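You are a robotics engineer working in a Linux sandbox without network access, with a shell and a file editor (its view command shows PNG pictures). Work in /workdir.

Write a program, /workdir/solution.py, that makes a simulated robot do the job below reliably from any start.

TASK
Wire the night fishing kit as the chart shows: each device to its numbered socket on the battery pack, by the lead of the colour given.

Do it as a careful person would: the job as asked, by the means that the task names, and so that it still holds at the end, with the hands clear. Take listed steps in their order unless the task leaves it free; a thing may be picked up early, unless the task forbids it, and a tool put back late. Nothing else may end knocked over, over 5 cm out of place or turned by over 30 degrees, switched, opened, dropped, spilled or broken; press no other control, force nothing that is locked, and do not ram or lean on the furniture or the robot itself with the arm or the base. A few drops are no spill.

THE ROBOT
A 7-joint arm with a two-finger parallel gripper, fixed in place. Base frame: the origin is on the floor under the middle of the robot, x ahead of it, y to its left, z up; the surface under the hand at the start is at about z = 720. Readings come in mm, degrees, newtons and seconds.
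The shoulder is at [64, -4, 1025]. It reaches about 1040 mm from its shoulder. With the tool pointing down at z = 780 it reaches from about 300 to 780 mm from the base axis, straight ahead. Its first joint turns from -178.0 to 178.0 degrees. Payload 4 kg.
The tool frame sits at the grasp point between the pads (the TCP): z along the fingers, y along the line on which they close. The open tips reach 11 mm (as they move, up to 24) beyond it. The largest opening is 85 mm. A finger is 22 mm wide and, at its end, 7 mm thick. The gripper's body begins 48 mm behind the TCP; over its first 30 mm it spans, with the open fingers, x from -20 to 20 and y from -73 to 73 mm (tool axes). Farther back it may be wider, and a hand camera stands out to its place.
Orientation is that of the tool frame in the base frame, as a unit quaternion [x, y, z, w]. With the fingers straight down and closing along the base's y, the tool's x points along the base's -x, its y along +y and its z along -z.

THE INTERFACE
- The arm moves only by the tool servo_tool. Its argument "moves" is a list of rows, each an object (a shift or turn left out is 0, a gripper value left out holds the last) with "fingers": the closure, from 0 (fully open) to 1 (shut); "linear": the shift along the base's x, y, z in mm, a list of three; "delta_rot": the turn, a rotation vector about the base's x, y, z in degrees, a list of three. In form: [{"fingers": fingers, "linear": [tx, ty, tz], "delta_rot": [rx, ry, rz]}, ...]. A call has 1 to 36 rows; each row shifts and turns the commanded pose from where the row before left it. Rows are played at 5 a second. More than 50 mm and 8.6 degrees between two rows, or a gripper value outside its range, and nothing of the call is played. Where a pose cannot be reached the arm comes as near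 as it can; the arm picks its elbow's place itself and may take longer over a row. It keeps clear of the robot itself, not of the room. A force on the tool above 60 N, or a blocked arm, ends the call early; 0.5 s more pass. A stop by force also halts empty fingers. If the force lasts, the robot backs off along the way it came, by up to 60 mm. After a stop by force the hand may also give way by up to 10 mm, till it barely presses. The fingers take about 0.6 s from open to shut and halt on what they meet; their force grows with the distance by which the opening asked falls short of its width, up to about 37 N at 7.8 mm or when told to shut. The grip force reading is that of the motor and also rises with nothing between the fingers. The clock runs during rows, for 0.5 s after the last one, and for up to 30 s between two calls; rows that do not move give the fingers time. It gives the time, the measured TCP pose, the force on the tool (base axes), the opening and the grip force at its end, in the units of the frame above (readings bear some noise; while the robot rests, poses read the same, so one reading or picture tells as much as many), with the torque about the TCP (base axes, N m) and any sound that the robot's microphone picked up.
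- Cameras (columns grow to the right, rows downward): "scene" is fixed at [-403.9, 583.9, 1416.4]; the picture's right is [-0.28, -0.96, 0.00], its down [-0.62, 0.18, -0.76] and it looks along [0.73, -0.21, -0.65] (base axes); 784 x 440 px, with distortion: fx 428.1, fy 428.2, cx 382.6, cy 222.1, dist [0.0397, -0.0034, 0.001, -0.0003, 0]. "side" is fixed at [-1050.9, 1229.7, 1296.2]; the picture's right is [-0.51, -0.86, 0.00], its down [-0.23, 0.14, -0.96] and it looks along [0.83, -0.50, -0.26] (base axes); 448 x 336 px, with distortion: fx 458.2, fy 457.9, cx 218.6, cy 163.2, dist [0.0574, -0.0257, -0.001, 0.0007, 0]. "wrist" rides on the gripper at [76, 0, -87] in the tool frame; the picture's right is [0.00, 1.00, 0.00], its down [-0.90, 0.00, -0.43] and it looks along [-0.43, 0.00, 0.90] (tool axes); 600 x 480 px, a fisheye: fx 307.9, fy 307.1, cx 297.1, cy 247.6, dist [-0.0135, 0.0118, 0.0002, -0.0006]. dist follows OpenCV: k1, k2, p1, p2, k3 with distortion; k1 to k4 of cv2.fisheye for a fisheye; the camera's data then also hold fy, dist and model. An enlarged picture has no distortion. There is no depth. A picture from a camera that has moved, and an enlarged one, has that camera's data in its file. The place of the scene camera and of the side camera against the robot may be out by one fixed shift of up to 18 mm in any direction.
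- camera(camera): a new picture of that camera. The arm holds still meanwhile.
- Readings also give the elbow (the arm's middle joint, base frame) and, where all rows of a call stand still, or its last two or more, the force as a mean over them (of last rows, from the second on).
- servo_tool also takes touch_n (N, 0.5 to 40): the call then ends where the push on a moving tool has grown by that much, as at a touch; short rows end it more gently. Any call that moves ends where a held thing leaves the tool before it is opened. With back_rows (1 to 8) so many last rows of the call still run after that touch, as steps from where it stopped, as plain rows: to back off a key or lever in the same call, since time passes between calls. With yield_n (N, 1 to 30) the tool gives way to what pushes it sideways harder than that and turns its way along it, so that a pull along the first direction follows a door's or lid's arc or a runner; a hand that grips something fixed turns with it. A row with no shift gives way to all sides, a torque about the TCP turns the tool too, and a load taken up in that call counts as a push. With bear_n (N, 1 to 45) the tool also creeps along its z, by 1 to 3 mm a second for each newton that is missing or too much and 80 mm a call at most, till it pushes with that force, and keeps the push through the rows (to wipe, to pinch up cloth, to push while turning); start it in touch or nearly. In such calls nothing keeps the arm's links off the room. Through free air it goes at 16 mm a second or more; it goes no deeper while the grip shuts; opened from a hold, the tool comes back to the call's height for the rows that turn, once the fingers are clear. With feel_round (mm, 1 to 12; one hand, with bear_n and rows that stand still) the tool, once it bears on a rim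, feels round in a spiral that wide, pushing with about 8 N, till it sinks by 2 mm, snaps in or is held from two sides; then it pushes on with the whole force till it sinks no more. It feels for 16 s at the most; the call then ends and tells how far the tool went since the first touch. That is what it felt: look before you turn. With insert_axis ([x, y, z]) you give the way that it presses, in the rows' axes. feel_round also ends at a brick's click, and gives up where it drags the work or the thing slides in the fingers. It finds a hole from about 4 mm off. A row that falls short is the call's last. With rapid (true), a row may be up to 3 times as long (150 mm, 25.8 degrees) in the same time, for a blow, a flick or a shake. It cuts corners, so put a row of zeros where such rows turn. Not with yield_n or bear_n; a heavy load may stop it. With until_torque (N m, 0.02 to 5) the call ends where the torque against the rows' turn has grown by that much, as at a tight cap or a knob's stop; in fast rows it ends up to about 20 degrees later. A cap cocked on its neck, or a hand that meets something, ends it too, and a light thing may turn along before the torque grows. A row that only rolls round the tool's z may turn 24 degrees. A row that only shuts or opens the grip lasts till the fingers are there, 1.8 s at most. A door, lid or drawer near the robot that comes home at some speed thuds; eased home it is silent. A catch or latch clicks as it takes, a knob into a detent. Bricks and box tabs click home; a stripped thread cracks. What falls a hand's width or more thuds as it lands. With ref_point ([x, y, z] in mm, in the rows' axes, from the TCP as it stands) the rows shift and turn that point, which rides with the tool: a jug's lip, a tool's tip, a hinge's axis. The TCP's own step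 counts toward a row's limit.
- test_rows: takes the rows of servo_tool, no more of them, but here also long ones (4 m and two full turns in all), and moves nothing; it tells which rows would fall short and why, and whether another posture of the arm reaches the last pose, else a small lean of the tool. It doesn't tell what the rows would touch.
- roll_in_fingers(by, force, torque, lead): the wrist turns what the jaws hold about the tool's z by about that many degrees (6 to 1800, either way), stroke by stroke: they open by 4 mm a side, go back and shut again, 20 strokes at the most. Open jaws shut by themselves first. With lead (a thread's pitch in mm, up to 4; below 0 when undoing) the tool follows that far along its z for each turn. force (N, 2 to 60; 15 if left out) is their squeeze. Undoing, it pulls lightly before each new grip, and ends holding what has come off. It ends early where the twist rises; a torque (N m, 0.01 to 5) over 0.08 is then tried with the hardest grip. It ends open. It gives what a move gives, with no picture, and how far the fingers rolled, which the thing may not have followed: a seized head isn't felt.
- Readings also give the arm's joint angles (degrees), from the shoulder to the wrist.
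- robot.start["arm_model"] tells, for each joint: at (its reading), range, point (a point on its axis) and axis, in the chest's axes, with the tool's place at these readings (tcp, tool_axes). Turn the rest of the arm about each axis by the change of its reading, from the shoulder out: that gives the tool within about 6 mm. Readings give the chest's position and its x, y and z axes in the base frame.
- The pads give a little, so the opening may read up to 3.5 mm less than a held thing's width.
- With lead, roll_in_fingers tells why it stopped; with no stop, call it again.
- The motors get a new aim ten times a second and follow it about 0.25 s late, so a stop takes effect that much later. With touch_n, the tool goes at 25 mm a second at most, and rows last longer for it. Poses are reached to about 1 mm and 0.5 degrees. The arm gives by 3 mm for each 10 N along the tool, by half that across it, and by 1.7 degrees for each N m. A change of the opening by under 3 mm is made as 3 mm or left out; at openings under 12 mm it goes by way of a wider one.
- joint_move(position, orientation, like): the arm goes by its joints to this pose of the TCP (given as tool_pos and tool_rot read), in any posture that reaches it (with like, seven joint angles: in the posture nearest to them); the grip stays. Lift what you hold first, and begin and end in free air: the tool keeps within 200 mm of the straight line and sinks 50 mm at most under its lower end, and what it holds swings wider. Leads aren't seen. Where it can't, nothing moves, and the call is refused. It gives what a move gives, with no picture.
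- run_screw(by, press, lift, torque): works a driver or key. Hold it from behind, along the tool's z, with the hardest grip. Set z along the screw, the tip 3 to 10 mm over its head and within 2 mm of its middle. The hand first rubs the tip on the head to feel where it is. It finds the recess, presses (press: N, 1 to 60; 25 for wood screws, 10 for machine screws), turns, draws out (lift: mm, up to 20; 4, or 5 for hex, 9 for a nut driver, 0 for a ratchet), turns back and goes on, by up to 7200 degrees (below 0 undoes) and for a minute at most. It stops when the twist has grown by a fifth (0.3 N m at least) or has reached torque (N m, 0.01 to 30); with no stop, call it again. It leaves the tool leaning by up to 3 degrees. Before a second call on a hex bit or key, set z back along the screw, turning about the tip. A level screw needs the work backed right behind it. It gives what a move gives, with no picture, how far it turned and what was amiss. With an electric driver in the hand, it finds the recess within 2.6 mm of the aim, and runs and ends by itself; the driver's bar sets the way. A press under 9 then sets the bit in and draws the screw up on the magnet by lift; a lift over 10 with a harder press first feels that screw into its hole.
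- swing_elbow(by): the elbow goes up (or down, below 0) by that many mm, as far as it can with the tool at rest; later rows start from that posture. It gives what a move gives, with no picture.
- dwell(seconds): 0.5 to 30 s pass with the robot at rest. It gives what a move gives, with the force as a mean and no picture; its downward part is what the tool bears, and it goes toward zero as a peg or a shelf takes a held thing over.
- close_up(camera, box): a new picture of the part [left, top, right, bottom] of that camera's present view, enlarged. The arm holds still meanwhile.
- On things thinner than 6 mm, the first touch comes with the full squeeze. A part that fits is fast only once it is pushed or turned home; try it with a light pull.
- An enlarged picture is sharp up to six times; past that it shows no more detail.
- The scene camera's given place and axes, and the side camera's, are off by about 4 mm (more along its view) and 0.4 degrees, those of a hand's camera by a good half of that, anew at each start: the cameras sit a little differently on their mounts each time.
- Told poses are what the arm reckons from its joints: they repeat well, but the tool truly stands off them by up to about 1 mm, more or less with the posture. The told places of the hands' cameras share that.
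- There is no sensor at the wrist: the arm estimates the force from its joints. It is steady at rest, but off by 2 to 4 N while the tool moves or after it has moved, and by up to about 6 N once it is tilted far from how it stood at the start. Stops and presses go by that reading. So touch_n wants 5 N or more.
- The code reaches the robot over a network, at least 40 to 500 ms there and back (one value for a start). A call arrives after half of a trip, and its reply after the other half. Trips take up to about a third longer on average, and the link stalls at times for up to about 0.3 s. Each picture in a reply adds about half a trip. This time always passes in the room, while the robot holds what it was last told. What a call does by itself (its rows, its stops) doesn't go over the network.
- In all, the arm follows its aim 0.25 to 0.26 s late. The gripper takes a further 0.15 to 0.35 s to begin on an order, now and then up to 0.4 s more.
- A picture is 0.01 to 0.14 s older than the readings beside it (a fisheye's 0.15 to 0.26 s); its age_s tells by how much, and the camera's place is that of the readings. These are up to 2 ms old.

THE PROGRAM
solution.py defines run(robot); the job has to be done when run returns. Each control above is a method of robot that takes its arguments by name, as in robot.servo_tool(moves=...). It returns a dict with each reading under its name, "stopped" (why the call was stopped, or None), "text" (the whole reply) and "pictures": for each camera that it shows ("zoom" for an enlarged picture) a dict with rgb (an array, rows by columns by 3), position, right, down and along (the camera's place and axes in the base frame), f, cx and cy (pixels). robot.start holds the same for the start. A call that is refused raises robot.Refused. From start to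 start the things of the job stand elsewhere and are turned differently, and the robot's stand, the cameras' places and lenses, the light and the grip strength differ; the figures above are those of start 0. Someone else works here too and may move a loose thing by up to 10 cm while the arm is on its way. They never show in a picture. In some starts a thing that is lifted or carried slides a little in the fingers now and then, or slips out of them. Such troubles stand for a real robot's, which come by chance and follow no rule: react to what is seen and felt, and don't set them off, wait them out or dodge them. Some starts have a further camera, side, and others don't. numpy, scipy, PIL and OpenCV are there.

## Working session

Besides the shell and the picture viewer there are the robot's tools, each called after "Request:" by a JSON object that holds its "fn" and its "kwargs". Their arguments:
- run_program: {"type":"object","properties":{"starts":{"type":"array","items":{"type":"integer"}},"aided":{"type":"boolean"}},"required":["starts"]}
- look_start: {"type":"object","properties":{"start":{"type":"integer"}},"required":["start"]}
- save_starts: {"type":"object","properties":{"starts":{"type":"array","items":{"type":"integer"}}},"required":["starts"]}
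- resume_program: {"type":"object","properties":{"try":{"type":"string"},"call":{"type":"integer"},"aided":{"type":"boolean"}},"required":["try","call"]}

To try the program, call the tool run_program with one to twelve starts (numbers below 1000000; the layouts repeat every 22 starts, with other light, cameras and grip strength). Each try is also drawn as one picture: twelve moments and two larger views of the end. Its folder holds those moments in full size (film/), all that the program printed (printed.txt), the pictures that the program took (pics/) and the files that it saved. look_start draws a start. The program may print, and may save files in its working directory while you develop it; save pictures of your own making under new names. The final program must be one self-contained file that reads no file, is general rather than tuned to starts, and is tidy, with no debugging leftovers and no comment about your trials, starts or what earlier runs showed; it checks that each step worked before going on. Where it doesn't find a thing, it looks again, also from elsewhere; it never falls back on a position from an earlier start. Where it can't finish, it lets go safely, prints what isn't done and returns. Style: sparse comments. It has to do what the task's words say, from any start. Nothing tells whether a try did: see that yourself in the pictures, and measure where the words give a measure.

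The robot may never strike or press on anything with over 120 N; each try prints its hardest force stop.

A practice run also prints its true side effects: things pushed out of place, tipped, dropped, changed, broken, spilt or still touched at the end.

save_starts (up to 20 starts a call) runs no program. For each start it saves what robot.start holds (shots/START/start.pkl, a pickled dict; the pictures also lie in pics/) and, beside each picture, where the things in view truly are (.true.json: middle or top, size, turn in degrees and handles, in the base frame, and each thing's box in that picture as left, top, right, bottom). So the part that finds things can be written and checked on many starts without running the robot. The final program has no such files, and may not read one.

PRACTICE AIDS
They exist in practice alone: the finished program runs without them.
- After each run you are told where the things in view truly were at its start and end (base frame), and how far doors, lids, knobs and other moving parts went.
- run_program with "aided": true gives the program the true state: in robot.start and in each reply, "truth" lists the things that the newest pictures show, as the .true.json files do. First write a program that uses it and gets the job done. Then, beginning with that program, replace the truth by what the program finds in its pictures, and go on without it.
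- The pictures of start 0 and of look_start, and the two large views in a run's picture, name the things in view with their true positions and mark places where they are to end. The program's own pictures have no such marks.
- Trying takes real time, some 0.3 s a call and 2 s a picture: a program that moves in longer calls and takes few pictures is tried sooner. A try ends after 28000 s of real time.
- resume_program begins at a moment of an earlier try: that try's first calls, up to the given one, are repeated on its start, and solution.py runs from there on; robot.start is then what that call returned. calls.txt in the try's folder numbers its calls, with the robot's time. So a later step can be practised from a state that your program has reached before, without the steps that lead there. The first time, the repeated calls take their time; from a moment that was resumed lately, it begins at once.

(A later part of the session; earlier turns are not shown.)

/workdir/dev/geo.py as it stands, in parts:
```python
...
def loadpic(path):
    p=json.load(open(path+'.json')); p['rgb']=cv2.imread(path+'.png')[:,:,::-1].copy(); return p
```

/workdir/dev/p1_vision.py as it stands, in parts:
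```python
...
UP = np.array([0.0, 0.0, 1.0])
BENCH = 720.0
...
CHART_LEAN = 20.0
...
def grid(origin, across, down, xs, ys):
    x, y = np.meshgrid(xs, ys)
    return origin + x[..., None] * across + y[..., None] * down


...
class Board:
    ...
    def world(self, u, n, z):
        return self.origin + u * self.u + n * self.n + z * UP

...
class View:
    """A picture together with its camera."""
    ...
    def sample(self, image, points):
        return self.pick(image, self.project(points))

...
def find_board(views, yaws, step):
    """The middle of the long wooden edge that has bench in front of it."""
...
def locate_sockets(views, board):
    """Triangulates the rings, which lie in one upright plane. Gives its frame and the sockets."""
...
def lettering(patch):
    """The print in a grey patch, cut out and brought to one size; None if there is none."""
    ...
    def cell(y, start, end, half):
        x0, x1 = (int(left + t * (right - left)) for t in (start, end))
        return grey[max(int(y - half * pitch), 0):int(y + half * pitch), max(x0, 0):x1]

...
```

View /workdir/v/a.png

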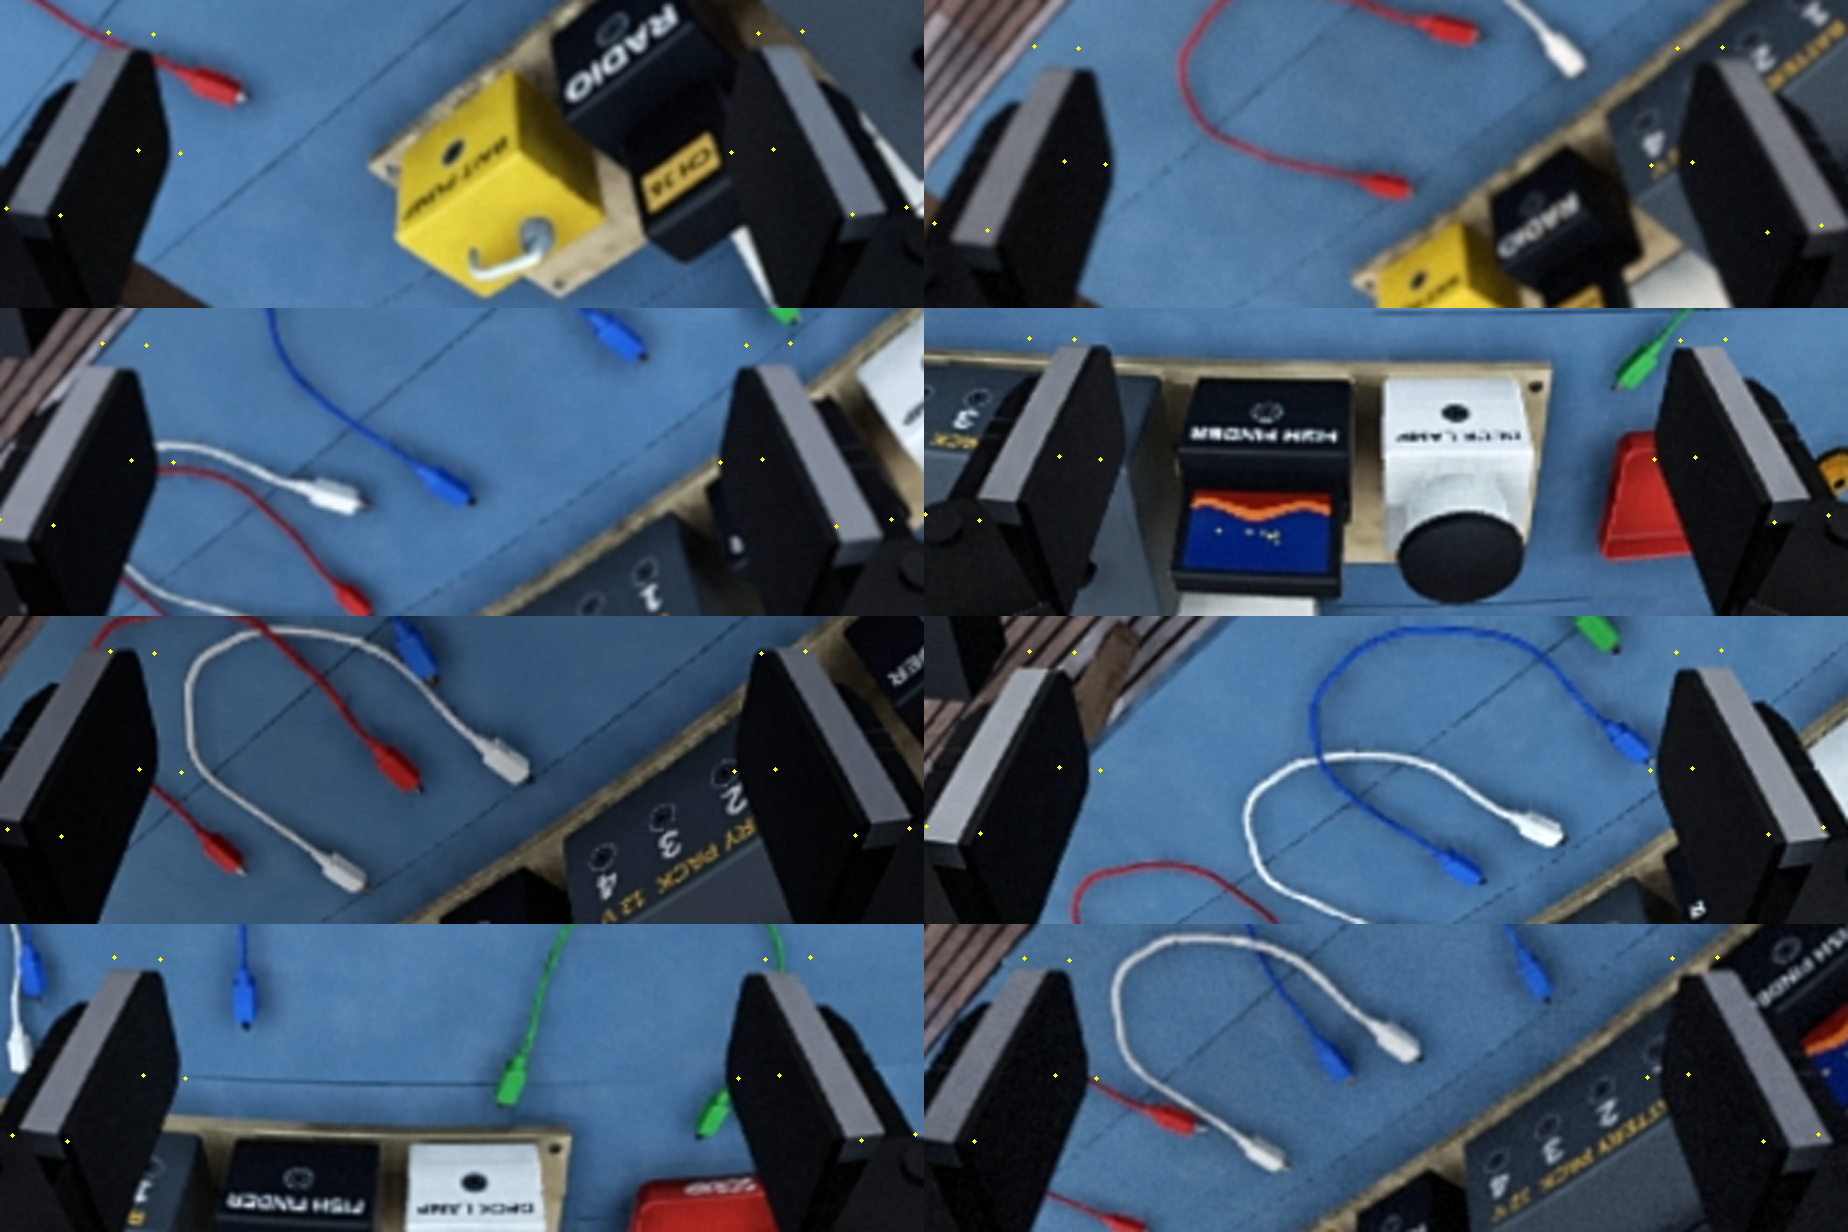

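```bash
cd /workdir && ls && ls dev runs && cat dev/p1_vision.py
```

```text
dev
pics
runs
shots
solution.py
start0
v
dev:
geo.py
mont.py
p1_vision.py
t1.py
t2.py
t3.py
t4.py
t5.py
t6.py

runs:
003_start0
004_start0
005_start11
005_start13
005_start16
005_start18
005_start3
005_start7
006_start11
006_start13
006_start7
006_start9
"""Wire the night fishing kit as its chart shows.

Lengths are in mm and angles in degrees. The board's frame has u along the row of
sockets (to the right, seen from the front), n into the sockets and z up.
"""
import itertools
from dataclasses import dataclass
from functools import cached_property

import cv2
import numpy as np
from scipy.spatial.transform import Rotation

UP = np.array([0.0, 0.0, 1.0])
BENCH = 720.0
COLOURS = ("red", "green", "blue", "white")

BOARD_LENGTH = 690.0
BOARD_LIP = 12.0
BOARD_TOP = BENCH + 12.0
CHART_LEAN = 20.0

HALF_BODY = 14.0
HALF_WIDTH = 6.5
BARREL = 10.0
RELIEF = 10.0
CABLE = 360.0


class Trouble(Exception):
    """A step did not work out."""


def unit(v):
    v = np.asarray(v, float)
    return v / (np.linalg.norm(v, axis=-1, keepdims=True) + 1e-12)


def heading(yaw):
    return np.array([np.cos(np.radians(yaw)), np.sin(np.radians(yaw)), 0.0])


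def yaw_of(v):
    return np.degrees(np.arctan2(v[1], v[0]))


def wrap(angle):
    return (angle + 180.0) % 360.0 - 180.0


def grid(origin, across, down, xs, ys):
    x, y = np.meshgrid(xs, ys)
    return origin + x[..., None] * across + y[..., None] * down


def ramp(x, low, high):
    return np.clip((x - low) / (high - low), 0.0, 1.0)


def peaks(score, least, apart, most=20):
    score, found = score.copy(), []
    while len(found) < most:
        row, col = np.unravel_index(score.argmax(), score.shape)
        if score[row, col] < least:
            break
        found.append((row, col))
        cv2.circle(score, (int(col), int(row)), int(apart), -1.0, -1)
    return found


def vertex(before, at, after):
    return np.clip(0.5 * (before - after) / np.minimum(before - 2 * at + after, -1e-9), -0.5, 0.5)


@dataclass
class Board:
    origin: np.ndarray
    yaw: float

    @cached_property
    def n(self):
        return heading(self.yaw)

    @cached_property
    def u(self):
        return heading(self.yaw - 90.0)

    def world(self, u, n, z):
        return self.origin + u * self.u + n * self.n + z * UP

    def local(self, points):
        return (np.asarray(points) - self.origin) @ np.array([self.u, self.n, UP]).T


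class View:
    """A picture together with its camera."""

    def __init__(self, picture, shift=0.0):
        self.rgb = np.asarray(picture["rgb"], np.float32)
        self.position = np.asarray(picture["position"], float) + shift
        self.axes = np.array([picture["right"], picture["down"], picture["along"]], float)
        self.focal = np.array([picture["f"], picture.get("fy", picture["f"])])
        self.centre = np.array([picture["cx"], picture["cy"]])
        self.dist = picture.get("dist")
        self.fisheye = self.dist is not None and picture.get("model") == "fisheye"
        self.maps = {}

    def project(self, points):
        x, y, z = np.moveaxis((np.asarray(points) - self.position) @ self.axes.T, -1, 0)
        k = self.dist
        if self.fisheye:
            r = np.hypot(x, y) + 1e-9
            t = np.arctan2(r, z)
            scale = t * np.polyval([k[3], k[2], k[1], k[0], 1.0], t * t) / r
            x, y = x * scale, y * scale
        else:
            x, y = x / np.maximum(z, 1.0), y / np.maximum(z, 1.0)
            if k is not None:
                rr = np.minimum(x * x + y * y, 4.0)
                scale = np.polyval([k[4], k[1], k[0], 1.0], rr)
                x, y = (x * scale + 2 * k[2] * x * y + k[3] * (rr + 2 * x * x),
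                        y * scale + 2 * k[3] * x * y + k[2] * (rr + 2 * y * y))
        return np.clip(np.stack([x, y], -1) * self.focal + self.centre, -9999, 9999)

    def pixels_per_mm(self, point):
        ends = self.project([point, point + unit(np.cross(point - self.position, self.axes[1]))])
        return np.linalg.norm(ends[1] - ends[0])

    def inside(self, pixels):
        return np.all((pixels > 1) & (pixels < np.array(self.rgb.shape[1::-1]) - 2), -1)

    def pick(self, image, pixels):
        return cv2.remap(image, pixels.astype(np.float32), None, cv2.INTER_LINEAR)

    def sample(self, image, points):
        return self.pick(image, self.project(points))

    @cached_property
    def grey(self):
        return self.rgb.mean(-1)

    @cached_property
    def tint(self):
        """Warmth, greenness and brightness in logs, relative to the blue bench."""
        log = np.log(self.rgb + 8.0)
        tint = np.stack([log[..., 0] - log[..., 2],
                         log[..., 1] - (log[..., 0] + log[..., 2]) / 2, log.mean(-1)], -1)
        few = tint[::3, ::3].reshape(-1, 3)
        bluish = few[(few[:, 0] < -0.45) & (few[:, 0] > -1.05) & (abs(few[:, 1]) < 0.2) & (few[:, 2] > 3.8)]
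        if len(bluish) < 50:
            raise Trouble("the bench is not in view")
        lit = bluish[bluish[:, 2] >= np.percentile(bluish[:, 2], 40)]
        return (tint - np.median(lit, 0)).astype(np.float32)

    def map(self, kind):
        """How much each pixel looks like a lead's colour, the bench or wood, from 0 to 1."""
        if kind not in self.maps:
            warm, green, bright = np.moveaxis(self.tint, -1, 0)
            if kind == "red":
                m = ramp(warm, 0.7, 1.2) * ramp(green, -0.15, -0.4)
            elif kind == "green":
                m = ramp(green, 0.2, 0.5) * ramp(warm, 1.3, 0.9)
            elif kind == "blue":
                m = ramp(warm, -0.3, -0.65)
            elif kind == "white":
                m = ramp(warm, 0.2, 0.42) * ramp(warm, 0.95, 0.8) * ramp(bright, -0.05, 0.3) * ramp(abs(green), 0.25, 0.15)
            elif kind == "wood":
                m = ramp(warm, 0.7, 0.85) * ramp(warm, 1.9, 1.6) * ramp(bright, -0.6, -0.3) * ramp(green, -0.12, -0.04)
            else:
                m = ramp(abs(warm), 0.4, 0.25) * ramp(abs(green), 0.2, 0.1) * ramp(bright, -1.2, -0.8)
            self.maps[kind] = m.astype(np.float32)
        return self.maps[kind]


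def find_board(views, yaws, step):
    """The middle of the long wooden edge that has bench in front of it."""
    reach = np.arange(-700.0, 700.0, step)
    depth = np.arange(300.0, 950.0, step)
    best = (0.0, None)
    for yaw in yaws:
        points = grid(UP * (BENCH + 8), heading(yaw - 90), heading(yaw), reach, depth)
        edge = 0.0
        for view in views:
            pixels = view.project(points)
            bench = cv2.blur(view.pick(view.map("bench"), pixels), (1, int(24 / step)))
            wood = cv2.blur(view.pick(view.map("wood"), pixels), (1, int(12 / step)))
            edge = np.maximum(edge, np.roll(bench, int(22 / step), 0) * wood)
        score = cv2.blur(edge, (int(BOARD_LENGTH / step), 1), borderType=cv2.BORDER_CONSTANT)
        row, col = np.unravel_index(score.argmax(), score.shape)
        if score[row, col] > best[0]:
            best = (score[row, col], Board(points[row, col] * [1, 1, 0] + heading(yaw) * (BOARD_LIP - 4), yaw))
    return best


def find_rings(view, centre, board, half_width, half_height, least, step=0.3):
    """The sockets' printed rings, as points on the upright plane through centre."""
    span = np.arange(-9.0, 9.01, step)
    radius = np.hypot(*np.meshgrid(span, span))
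    pattern = (np.exp(-((radius - 3.65) / 0.7) ** 2) + np.exp(-((radius - 8.5) / 0.8) ** 2)
               + 0.2 * (radius > 3.3))
    disc = (radius <= 9.0).astype(np.float32)
    pattern = (pattern - pattern[disc > 0].mean()) * disc
    pattern = (pattern / np.linalg.norm(pattern)).astype(np.float32)
    points = grid(centre, board.u, UP, np.arange(-half_width, half_width, step),
                  np.arange(-half_height, half_height, step))
    pixels = view.project(points)
    face = view.pick(view.grey, pixels)
    total, squares = cv2.filter2D(face, -1, disc), cv2.filter2D(face * face, -1, disc)
    spread = np.sqrt(np.maximum(squares - total * total / disc.sum(), 0) + 16 * disc.sum())
    score = cv2.filter2D(face, -1, pattern) / spread
    whole = cv2.erode(view.inside(pixels).astype(np.uint8), disc.astype(np.uint8),
                      borderType=cv2.BORDER_CONSTANT, borderValue=0)
    rings = []
    for row, col in peaks(score * whole, least, 15 / step):
        right, up = vertex(*score[row, col - 1:col + 2]), vertex(*score[row - 1:row + 2, col])
        rings.append(points[row, col] + step * (right * board.u + up * UP))
    return rings


def locate_sockets(views, board):
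    """Triangulates the rings, which lie in one upright plane. Gives its frame and the sockets."""
    middle = board.world(0, 0, BENCH + 50)
    groups = []
    for view in views:
        for ring in find_rings(view, middle, board, 400, 30, 0.5):
            near = [g for g in groups if np.linalg.norm(g[0][0] - ring) < 18]
            if near:
                near[0].append((ring, view))
            else:
                groups.append([(ring, view)])
    crossings = []
    for group in (g for g in groups if len(g) > 1):
        rays = [unit(ring - view.position) for ring, view in group]
        across = [np.eye(3) - np.outer(ray, ray) for ray in rays]
        crossings.append(np.linalg.solve(sum(across), sum(a @ g[1].position for a, g in zip(across, group))))
    if len(crossings) < 4:
        return board, []
    u, n, z = board.local(crossings).T
    slope, offset = np.polyfit(u, n, 1)
    board = Board(board.world(0, offset, 0), board.yaw + np.degrees(np.arctan(slope)))
    sockets = []
    for group in groups:
        hits = [view.position + (ring - view.position) * board.local(view.position)[1]
                / ((view.position - ring) @ board.n) for ring, view in group]
        sockets.append(np.mean(hits, 0))
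    sockets = sorted((s for s in sockets if abs(s[2] - np.median(z)) < 4), key=lambda s: s @ board.u)
    return board, sockets


def lettering(patch):
    """The print in a grey patch, cut out and brought to one size; None if there is none."""
    if patch.size == 0:
        return None
    ink = abs(patch - np.median(patch))
    ink /= np.percentile(ink, 97) + 1e-6
    count, _, stats, _ = cv2.connectedComponentsWithStats((ink > 0.5).astype(np.uint8))
    height, width = patch.shape
    boxes = [(x, y, x + w, y + h) for x, y, w, h, _ in stats[1:count]
             if x > 0 and y > 0 and x + w < width and y + h < height and h > 0.2 * height]
    if not boxes:
        return None
    (left, top, _, _), (_, _, right, bottom) = np.min(boxes, 0), np.max(boxes, 0)
    word = cv2.resize(np.minimum(ink[top:bottom, left:right], 1), (128, 24), interpolation=cv2.INTER_AREA)
    word = cv2.GaussianBlur(word, (0, 0), 1.5)
    return unit((word - word.mean()).ravel())


def read_chart(view, board):
    """The chart's rows, from the top: the number's picture, the lead's colour, the device name's picture."""
    slope = UP * np.cos(np.radians(CHART_LEAN)) + board.n * np.sin(np.radians(CHART_LEAN))
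    steps = np.arange(-260.0, 260.0, 0.5)
    sheet = view.sample(view.rgb, grid(board.world(0, 280, BENCH + 140), board.u, -slope, steps, steps))
    grey = sheet.mean(-1)
    bars = {}
    for colour, channel in (("red", 0), ("green", 1), ("blue", 2)):
        strong = sheet[..., channel] > 1.45 * np.delete(sheet, channel, -1).max(-1) + 10
        count, _, stats, centres = cv2.connectedComponentsWithStats(strong.astype(np.uint8))
        flat = [i for i in range(1, count) if 200 < stats[i, 2] < 600 and 8 < stats[i, 4] / stats[i, 2] < 36]
        if not flat:
            raise Trouble(f"no {colour} line is seen on the chart")
        i = max(flat, key=lambda i: stats[i, 4])
        bars[colour] = (centres[i, 1], stats[i, 0], stats[i, 0] + stats[i, 2])
    heights = sorted(bar[0] for bar in bars.values())
    pitch = np.diff(heights).min()
    _, left, right = np.median(list(bars.values()), 0)

    def cell(y, start, end, half):
        x0, x1 = (int(left + t * (right - left)) for t in (start, end))
        return grey[max(int(y - half * pitch), 0):int(y + half * pitch), max(x0, 0):x1]

    gaps = [(a + b) / 2 for a, b in zip(heights, heights[1:]) if b - a > 1.5 * pitch]
    ends = [heights[0] - pitch, heights[-1] + pitch]
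    bars["white"] = (max(gaps or ends, key=lambda y: np.median(cell(y, 0.1, 0.9, 0.1))
                         - np.median(cell(y, -0.25, -0.03, 0.3))),)
    return [(lettering(cell(bars[c][0], -0.25, -0.02, 0.44)), c, lettering(cell(bars[c][0], 1.01, 1.76, 0.36)))
            for c in sorted(bars, key=lambda c: bars[c][0])]


def label_above(socket, views, board, half_width):
    view = min(views, key=lambda v: abs((v.position - socket) @ board.u))
    points = grid(socket, board.u, UP, np.arange(-half_width, half_width, 0.3), np.arange(35.0, 10.5, -0.3))
    return lettering(view.sample(view.grey, points))


def pair_up(printed, labels):
    """For each of the chart's words, the index of the label that reads the same."""
    if any(word is None for word in printed + labels):
        raise Trouble("a word on the chart or the board could not be made out")
    likeness = np.array(printed) @ np.array(labels).T
    rows = np.arange(len(printed))
    ranked = sorted(itertools.permutations(rows), key=lambda order: -likeness[rows, order].sum())
    if likeness[rows, ranked[0]].sum() - likeness[rows, ranked[1]].sum() < 0.15:
        raise Trouble("the chart's words do not match the labels clearly")
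    return ranked[0]


def wiring(chart, sockets, views, board):
    """For each lead's colour, its socket on the battery pack and the one on its device."""
    first = min(range(len(sockets) - 3), key=lambda i: np.linalg.norm(sockets[i + 3] - sockets[i]))
    pack, devices = sockets[first:first + 4], sockets[:first] + sockets[first + 4:]
    numbers = pair_up([row[0] for row in chart], [label_above(s, views, board, 16) for s in pack])
    names = pair_up([row[2] for row in chart], [label_above(s, views, board, 47) for s in devices])
    return {row[1]: [pack[i], devices[j]] for row, i, j in zip(chart, numbers, names)}
```

```bash
cd /workdir && cat solution.py && cat dev/geo.py dev/t6.py dev/mont.py
```

```text
import numpy as np, cv2
from scipy.spatial.transform import Rotation as Rot
Z=np.array([0,0,1.])
def proj(p,P):
    P=np.asarray(P,float); sh=P.shape[:-1]
    R=np.array([p['right'],p['down'],p['along']],float)
    c=(P.reshape(-1,3)-np.array(p['position'],float))@R.T
    d=p.get('dist')
    if d is not None and p['model']=='fisheye':
        r=np.hypot(c[:,0],c[:,1])+1e-9; th=np.arctan2(r,c[:,2]); t2=th*th
        td=th*(1+t2*(d[0]+t2*(d[1]+t2*(d[2]+t2*d[3]))))
        x,y=c[:,0]/r*td,c[:,1]/r*td
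    else:
        x,y=c[:,0]/c[:,2],c[:,1]/c[:,2]
        if d is not None:
            r2=x*x+y*y; k=1+r2*(d[0]+r2*(d[1]+r2*d[4]))
            x,y=x*k+2*d[2]*x*y+d[3]*(r2+2*x*x), y*k+d[2]*(r2+2*y*y)+2*d[3]*x*y
    return np.stack([x*p['f']+p['cx'],y*p.get('fy',p['f'])+p['cy']],-1).reshape(sh+(2,))
def sample(p,P):
    m=proj(p,P).astype(np.float32)
    im=cv2.remap(p['rgb'],m[...,0],m[...,1],cv2.INTER_LINEAR).astype(np.float32)
    h,w=p['rgb'].shape[:2]
    ok=(m[...,0]>1)&(m[...,0]<w-2)&(m[...,1]>1)&(m[...,1]<h-2)&((P-p['position'])@p['along']>0)
    return im,ok
def chroma(im):
    l=np.log(im+8); return np.stack([l[...,0]-l[...,2],l[...,1]-(l[...,0]+l[...,2])/2,l.mean(-1)],-1)
def board(p,tp):
    g=np.arange(-1000,1000,4.); X,Y=np.meshgrid(g,g); P=np.stack([X,Y,X*0+726],-1)
    im,ok=sample(p,P); c=chroma(im)
    near=ok&(np.hypot(X-tp[0],Y-tp[1])<350)&(c[...,0]<-.4)&(c[...,2]>4.2)
    d=c-np.median(c[near],0)
    bench=ok&(abs(d[...,0])<.3)&(abs(d[...,1])<.12)
    wood=ok&(d[...,0]>.75)&(d[...,0]<1.7)&(d[...,2]>-.3)
    best=(-1,)
    for a in np.arange(-180,180,1.):
        M=cv2.getRotationMatrix2D((250,250),a,1)
        B,W=[cv2.warpAffine(m.astype(np.float32),M,(500,500))[:,250:] for m in (bench,wood)]
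        B=cv2.blur(B,(8,1)); W=cv2.blur(W,(3,1))
        sc=cv2.blur(cv2.dilate(np.roll(B,7,1)*W,np.ones((1,3))),(1,172))
        j=np.unravel_index(sc.argmax(),sc.shape)
        if sc[j]>best[0]: best=(sc[j],a,j)
    sc,a,j=best; n=np.array([np.cos(np.radians(a)),np.sin(np.radians(a)),0]); u=np.cross(n,Z)
    print('board',sc,a,list(n*j[1]*4-u*(j[0]-250)*4))
    return n*j[1]*4-u*(j[0]-250)*4,n,u
def frame(n,tilt):
    t=np.radians(tilt); z=-Z*np.cos(t)+n*np.sin(t); x=-n*np.cos(t)-Z*np.sin(t)
    return Rot.from_matrix(np.c_[x,np.cross(z,x),z])
def run(robot):
    st={'p':np.array(robot.start['tool_pos']),'R':Rot.from_quat(robot.start['tool_rot'])}
    log=open('log.txt','w')
    def rep(r,tag=''):
        print(tag,r['t'],np.round(r['tool_pos']-st['p'],1),np.round((Rot.from_quat(r['tool_rot'])*st['R'].inv()).as_rotvec(degrees=True),1),r['joint angles'],r['elbow'],r['stopped'],[l[-16:] if 'allow' in l else l for l in r['text'].split('\n') if 'allow' in l or 'short' in l],file=log,flush=True)
    def go(p,R,still=2):
        d=np.array(p)-st['p']; w=(R*st['R'].inv()).as_rotvec(degrees=True)
        k=int(max(np.linalg.norm(d)/35,np.linalg.norm(w)/7))+1
        rows=[dict(linear=list(d/k),delta_rot=list(w/k)) for _ in range(k)]+[dict(linear=[0,0,0]) for _ in range(still)]
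        r=robot.servo_tool(moves=rows); st['p']=np.array(p); st['R']=R; rep(r)
    def jm(p,R,like):
        try:
            r=robot.joint_move(position=list(p),orientation=list(R.as_quat()),like=like); st['p']=np.array(p); st['R']=R; rep(r,'jm'); return True
        except robot.Refused as e:
            print('refused',e,file=log,flush=True)
    c,n,u=board(robot.start['pictures']['scene'],st['p'])
    p=c-n*75+Z*1025; az=np.degrees(np.arctan2(p[1],p[0]))
    like=[az-12,10,-30,120,-110,-25,-70]
    if not jm(p,frame(n,52),like):
        jm(p,frame(n,52),robot.start['joint angles'])
        jm(p,frame(n,52),like)
    robot.camera(camera='wrist'); robot.close_up(camera='wrist',box=[190,110,410,310]); robot.camera(camera='scene')
    for s in (-250,0,250):
        go(c+u*s-n*140+Z*960,frame(n,-8)); robot.camera(camera='wrist')
    for s in (220,75,-75,-220):
        go(c+u*s-n*45+Z*850,frame(n,25)); robot.camera(camera='wrist'); robot.close_up(camera='wrist',box=[130,170,470,330])
    go(c-n*170+Z*860,frame(n,10))
    for a in (-120,-60,0,60,120):
        m=Rot.from_rotvec([0,0,a],degrees=True).apply(n)
        go(c-n*170+Z*800,frame(m,10))
    go(c-n*170+Z*860,frame(n,10))
    for a in (150,180,210,-150,-180,-210):
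        print(a,robot.test_rows(moves=[dict(delta_rot=[0,0,a]),dict(linear=[0,0,-110])])['text'],file=log,flush=True)
import numpy as np, cv2, pickle, json
def rays(p, uv):
    uv=np.asarray(uv,float).reshape(-1,1,2)
    K=np.array([[p['f'],0,p['cx']],[0,p.get('fy',p['f']),p['cy']],[0,0,1.]])
    d=p.get('dist')
    if d is None: n=((uv[:,0]-[p['cx'],p['cy']])/[p['f'],p.get('fy',p['f'])])
    elif p['model']=='fisheye': n=cv2.fisheye.undistortPoints(uv,K,np.array(d,float))[:,0]
    else: n=cv2.undistortPoints(uv,K,np.array(d,float))[:,0]
    R=np.array([p['right'],p['down'],p['along']],float)
    r=np.c_[n,np.ones(len(n))]@R
    return r/np.linalg.norm(r,axis=1,keepdims=True)
def onz(p,uv,z):
    r=rays(p,uv); o=np.array(p['position'],float)
    return o+r*((z-o[2])/r[:,2])[:,None]
def proj(p,P):
    P=np.asarray(P,float); sh=P.shape[:-1]
    R=np.array([p['right'],p['down'],p['along']],float)
    c=(P.reshape(-1,3)-np.array(p['position'],float))@R.T
    d=p.get('dist')
    if d is not None and p['model']=='fisheye':
        r=np.hypot(c[:,0],c[:,1])+1e-9; th=np.arctan2(r,c[:,2]); t2=th*th
        td=th*(1+t2*(d[0]+t2*(d[1]+t2*(d[2]+t2*d[3]))))
        x,y=c[:,0]/r*td,c[:,1]/r*td
    else:
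        x,y=c[:,0]/c[:,2],c[:,1]/c[:,2]
        if d is not None:
            r2=x*x+y*y; k=1+r2*(d[0]+r2*(d[1]+r2*d[4]))
            x,y=x*k+2*d[2]*x*y+d[3]*(r2+2*x*x), y*k+d[2]*(r2+2*y*y)+2*d[3]*x*y
    return np.stack([x*p['f']+p['cx'],y*p.get('fy',p['f'])+p['cy']],-1).reshape(sh+(2,))
def ortho(p,o,a,b,w,h,res):
    u,v=np.meshgrid(np.arange(int(w/res))*res,np.arange(int(h/res))*res)
    P=np.asarray(o,float)+u[...,None]*np.asarray(a,float)+v[...,None]*np.asarray(b,float)
    m=proj(p,P).astype(np.float32)
    return cv2.remap(p['rgb'],m[...,0],m[...,1],cv2.INTER_CUBIC)
def load(i): return pickle.load(open(f'/workdir/shots/{i}/start.pkl','rb'))
def loadpic(path):
    p=json.load(open(path+'.json')); p['rgb']=cv2.imread(path+'.png')[:,:,::-1].copy(); return p
import sys,time,glob; sys.path.insert(0,'dev')
from geo import load,loadpic
from p1_vision import *
import p1_vision as V
np.set_printoptions(precision=1,suppress=True,linewidth=200)
if len(sys.argv)>1:
  for i in range(24):
    t=time.time(); s,b=find_board([View(load(i)['pictures']['scene'])],np.arange(-100,101,1.5),4.0); print(i,round(s,2),b.origin,b.yaw,round(time.time()-t,1),end=' | ')
for st in (7,9,11,13):
    d=f'runs/006_start{st}/pics/'
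    W=[View(loadpic(f[:-4])) for f in sorted(glob.glob(d+'*wrist.png'))]; Zm=[View(loadpic(f[:-4])) for f in sorted(glob.glob(d+'*zoom.png'))]
    s,b=find_board([View(loadpic(d+'000_scene'))],np.arange(-100,101,1.5),4.0); print('\n',st,s,b)
    s,b=find_board(W[2:5],b.yaw+np.arange(-3,3.1,.5),2.0); print(s,b)
    b,S=locate_sockets(Zm[1:],b); print(b); print(b.local(S).T)
    ch=read_chart(Zm[0],b); print([r[1] for r in ch],[[w is None for w in (r[0],r[2])] for r in ch])
    if len(S)==8:
        np.set_printoptions(precision=2)
        print(np.array([r[0] for r in ch])@np.array([label_above(s,Zm[1:],b,16) for s in S[2:6]]).T)
        print(np.array([r[2] for r in ch])@np.array([label_above(s,Zm[1:],b,47) for s in S[:2]+S[6:]]).T)
        np.set_printoptions(precision=1)
    slope = UP * np.cos(np.radians(CHART_LEAN)) + b.n * np.sin(np.radians(CHART_LEAN)); steps=np.arange(-260,260,1.)
    cv2.imwrite(f'v/c{st}.png',Zm[0].sample(Zm[0].rgb, grid(b.world(0, 280, BENCH + 140), b.u, -slope, steps, steps))[:,:,::-1])
import sys,cv2,glob,numpy as np,os
def mont(fs,out,cols=5,w=380):
    T=[]
    for f in fs:
        im=cv2.imread(f); s=min(w/im.shape[1],w*.8/im.shape[0]); im=cv2.resize(im,None,fx=s,fy=s,interpolation=cv2.INTER_AREA)
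        t=np.zeros((int(w*.8)+1,w+1,3),np.uint8); t[:im.shape[0],:im.shape[1]]=im
        cv2.putText(t,os.path.basename(f)[:-4],(4,16),0,.5,(0,255,255),1); T.append(t)
    while len(T)%cols: T.append(T[0]*0)
    cv2.imwrite(out,np.vstack([np.hstack(T[i:i+cols]) for i in range(0,len(T),cols)]))
if __name__=='__main__':
    mont(sys.argv[4:],sys.argv[1],int(sys.argv[2]),int(sys.argv[3]))
```

View /workdir/start0/pics/000_scene.png

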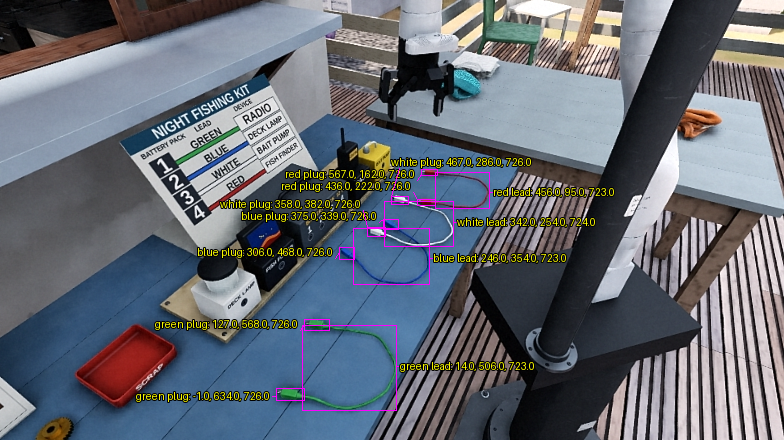

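```bash
cd /workdir && cat > dev/t7.py <<'E'
import sys,time,glob; sys.path.insert(0,'dev')
from geo import load,loadpic
from p1_vision import *
out=[]
for st in (7,9,11,13):
    d=f'runs/006_start{st}/pics/'
    W=[View(loadpic(f[:-4])) for f in sorted(glob.glob(d+'*wrist.png'))]; Zm=[View(loadpic(f[:-4])) for f in sorted(glob.glob(d+'*zoom.png'))]
    s,b=find_board([View(loadpic(d+'000_scene'))],np.arange(-100,101,1.5),4.0)
    s,b=find_board(W[2:5],b.yaw+np.arange(-3,3.1,.5),2.0)
    b,S=locate_sockets(Zm[1:],b); print(len(S))
    slope = UP * np.cos(np.radians(CHART_LEAN)) + b.n * np.sin(np.radians(CHART_LEAN)); steps=np.arange(-260,260,.75)
    out.append(Zm[0].sample(Zm[0].rgb, grid(b.world(0, 280, BENCH + 140), b.u, -slope, steps, steps))[:,:,::-1])
cv2.imwrite('v/a.png',np.vstack([np.hstack(out[:2]),np.hstack(out[2:])]))
E
python3 dev/t7.py
```

```text
8
8
8
8[ WARN:0@9.082] global loadsave.cpp:1063 imwrite_ Unsupported depth image for selected encoder is fallbacked to CV_8U.
```

View /workdir/v/a.png

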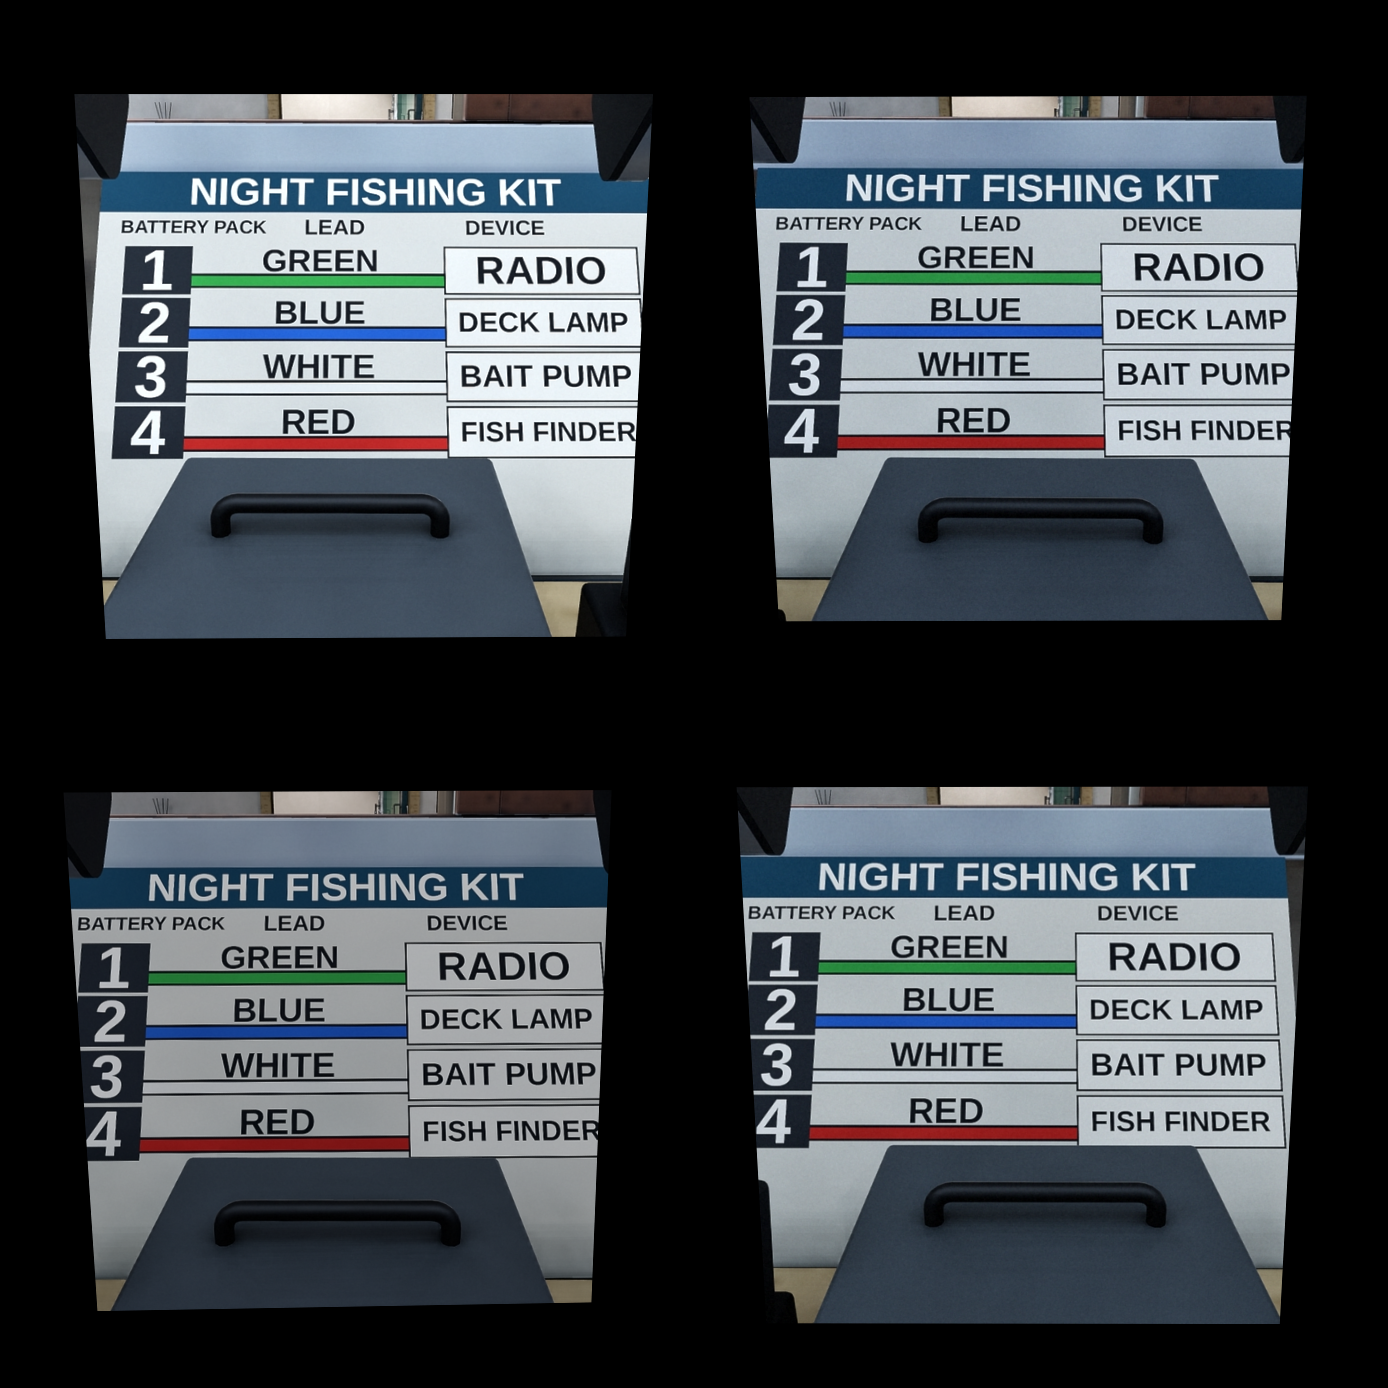

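```bash
cd /workdir && python3 - <<'E'
s=open('dev/p1_vision.py').read()
s=s.replace('CHART_LEAN = 20.0','CHART_LEAN = 27.0')
s=s.replace('''    return [(lettering(cell(bars[c][0], -0.25, -0.02, 0.44)), c, lettering(cell(bars[c][0], 1.01, 1.76, 0.36)))
            for c in sorted(bars, key=lambda c: bars[c][0])]''','''    rows = sorted((bar[0] - 0.2 * pitch, colour) for colour, bar in bars.items())
    return [(lettering(cell(y, -0.25, -0.03, 0.43)), colour, lettering(cell(y, 1.02, 1.74, 0.36)))
            for y, colour in rows]''')
open('dev/p1_vision.py','w').write(s)
E
python3 dev/t6.py 2>&1 | grep -v WARN
```

```text
 7 0.59418684 Board(origin=array([559.5,  60.9,   0. ]), yaw=np.float64(0.5))
0.7224996 Board(origin=array([576.,  82.,   0.]), yaw=np.float64(0.0))
Board(origin=array([576.5,  82. ,   0. ]), yaw=np.float64(-0.08875846199505899))
[[-280.1 -168.   -66.1  -22.1   22.    66.   164.9  274.7]
 [   0.     0.     0.    -0.    -0.    -0.     0.    -0. ]
 [ 764.3  764.4  764.3  764.3  764.2  764.   764.3  764.1]]
['green', 'blue', 'white', 'red'] [[False, False], [False, False], [False, False], [False, False]]
[[ 0.99  0.36 -0.03 -0.04]
 [ 0.31  1.    0.44 -0.07]
 [ 0.08  0.58  0.85  0.15]
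 [-0.08 -0.06  0.09  1.  ]]
[[-0.04  0.07  0.97  0.16]
 [ 0.97  0.04 -0.03  0.15]
 [ 0.17  0.11  0.13  0.99]
 [ 0.05  0.08  0.17  0.21]]

 9 0.685059 Board(origin=array([575.8,  29. ,   0. ]), yaw=np.float64(0.5))
0.7726405 Board(origin=array([578.,  28.,   0.]), yaw=np.float64(0.0))
Board(origin=array([570.5,  28. ,   0. ]), yaw=np.float64(0.09844421051189688))
[[-281.1 -169.3  -67.6  -23.6   20.4   64.1  163.4  273.1]
 [  -0.    -0.     0.     0.     0.     0.    -0.     0. ]
 [ 769.9  769.6  769.4  769.5  769.3  769.4  769.3  769.2]]
['green', 'blue', 'white', 'red'] [[False, False], [False, False], [False, False], [False, False]]
[[ 0.98  0.36  0.15 -0.03]
 [ 0.29  0.98  0.58 -0.08]
 [ 0.07  0.6   0.99  0.12]
 [-0.13 -0.06  0.17  0.98]]
[[-0.05  0.06  0.99  0.16]
 [ 0.98  0.05 -0.05  0.16]
 [ 0.15  0.11  0.16  0.98]
 [ 0.06  0.08  0.2   0.19]]

 11 0.45075613 Board(origin=array([501.7, 527.7,   0. ]), yaw=np.float64(45.5))
0.7683755 Board(origin=array([495. , 531.7,   0. ]), yaw=np.float64(45.0))
Board(origin=array([487.2, 523.9,   0. ]), yaw=np.float64(44.96329023582523))
[[-281.4 -169.2  -67.3  -23.2   20.8   64.7  163.7  273.6]
 [   0.    -0.     0.    -0.     0.    -0.    -0.     0. ]
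 [ 769.7  769.6  769.6  769.8  769.9  770.1  770.   770. ]]
['green', 'blue', 'white', 'red'] [[False, False], [False, False], [False, False], [False, False]]
[[ 0.99  0.36  0.1  -0.07]
 [ 0.32  0.98  0.6  -0.06]
 [ 0.08  0.59  0.99  0.12]
 [-0.08 -0.04  0.11  0.99]]
[[-0.05  0.05  0.98  0.16]
 [ 0.98  0.04 -0.05  0.15]
 [ 0.15  0.1   0.15  0.99]
 [ 0.06  0.06  0.21  0.2 ]]

 13 0.54162365 Board(origin=array([618.4, 189.4,   0. ]), yaw=np.float64(0.5))
0.76399815 Board(origin=array([630.5, 179.5,   0. ]), yaw=np.float64(0.5))
Board(origin=array([624.4, 179.5,   0. ]), yaw=np.float64(0.017405528864861963))
[[-281.7 -169.7  -67.9  -23.7   20.4   64.4  163.5  273.6]
 [  -0.     0.    -0.    -0.    -0.    -0.     0.     0. ]
 [ 769.8  769.6  769.4  769.4  769.4  769.4  769.3  769.2]]
['green', 'blue', 'white', 'red'] [[False, False], [False, False], [False, False], [False, False]]
[[ 0.97  0.35  0.13 -0.01]
 [ 0.31  0.99  0.6  -0.07]
 [ 0.06  0.59  0.99  0.12]
 [-0.15 -0.07  0.13  0.97]]
[[-0.04  0.06  0.98  0.16]
 [ 0.98  0.03 -0.05  0.13]
 [ 0.19  0.1   0.15  0.99]
 [ 0.07  0.97  0.05  0.11]]
```

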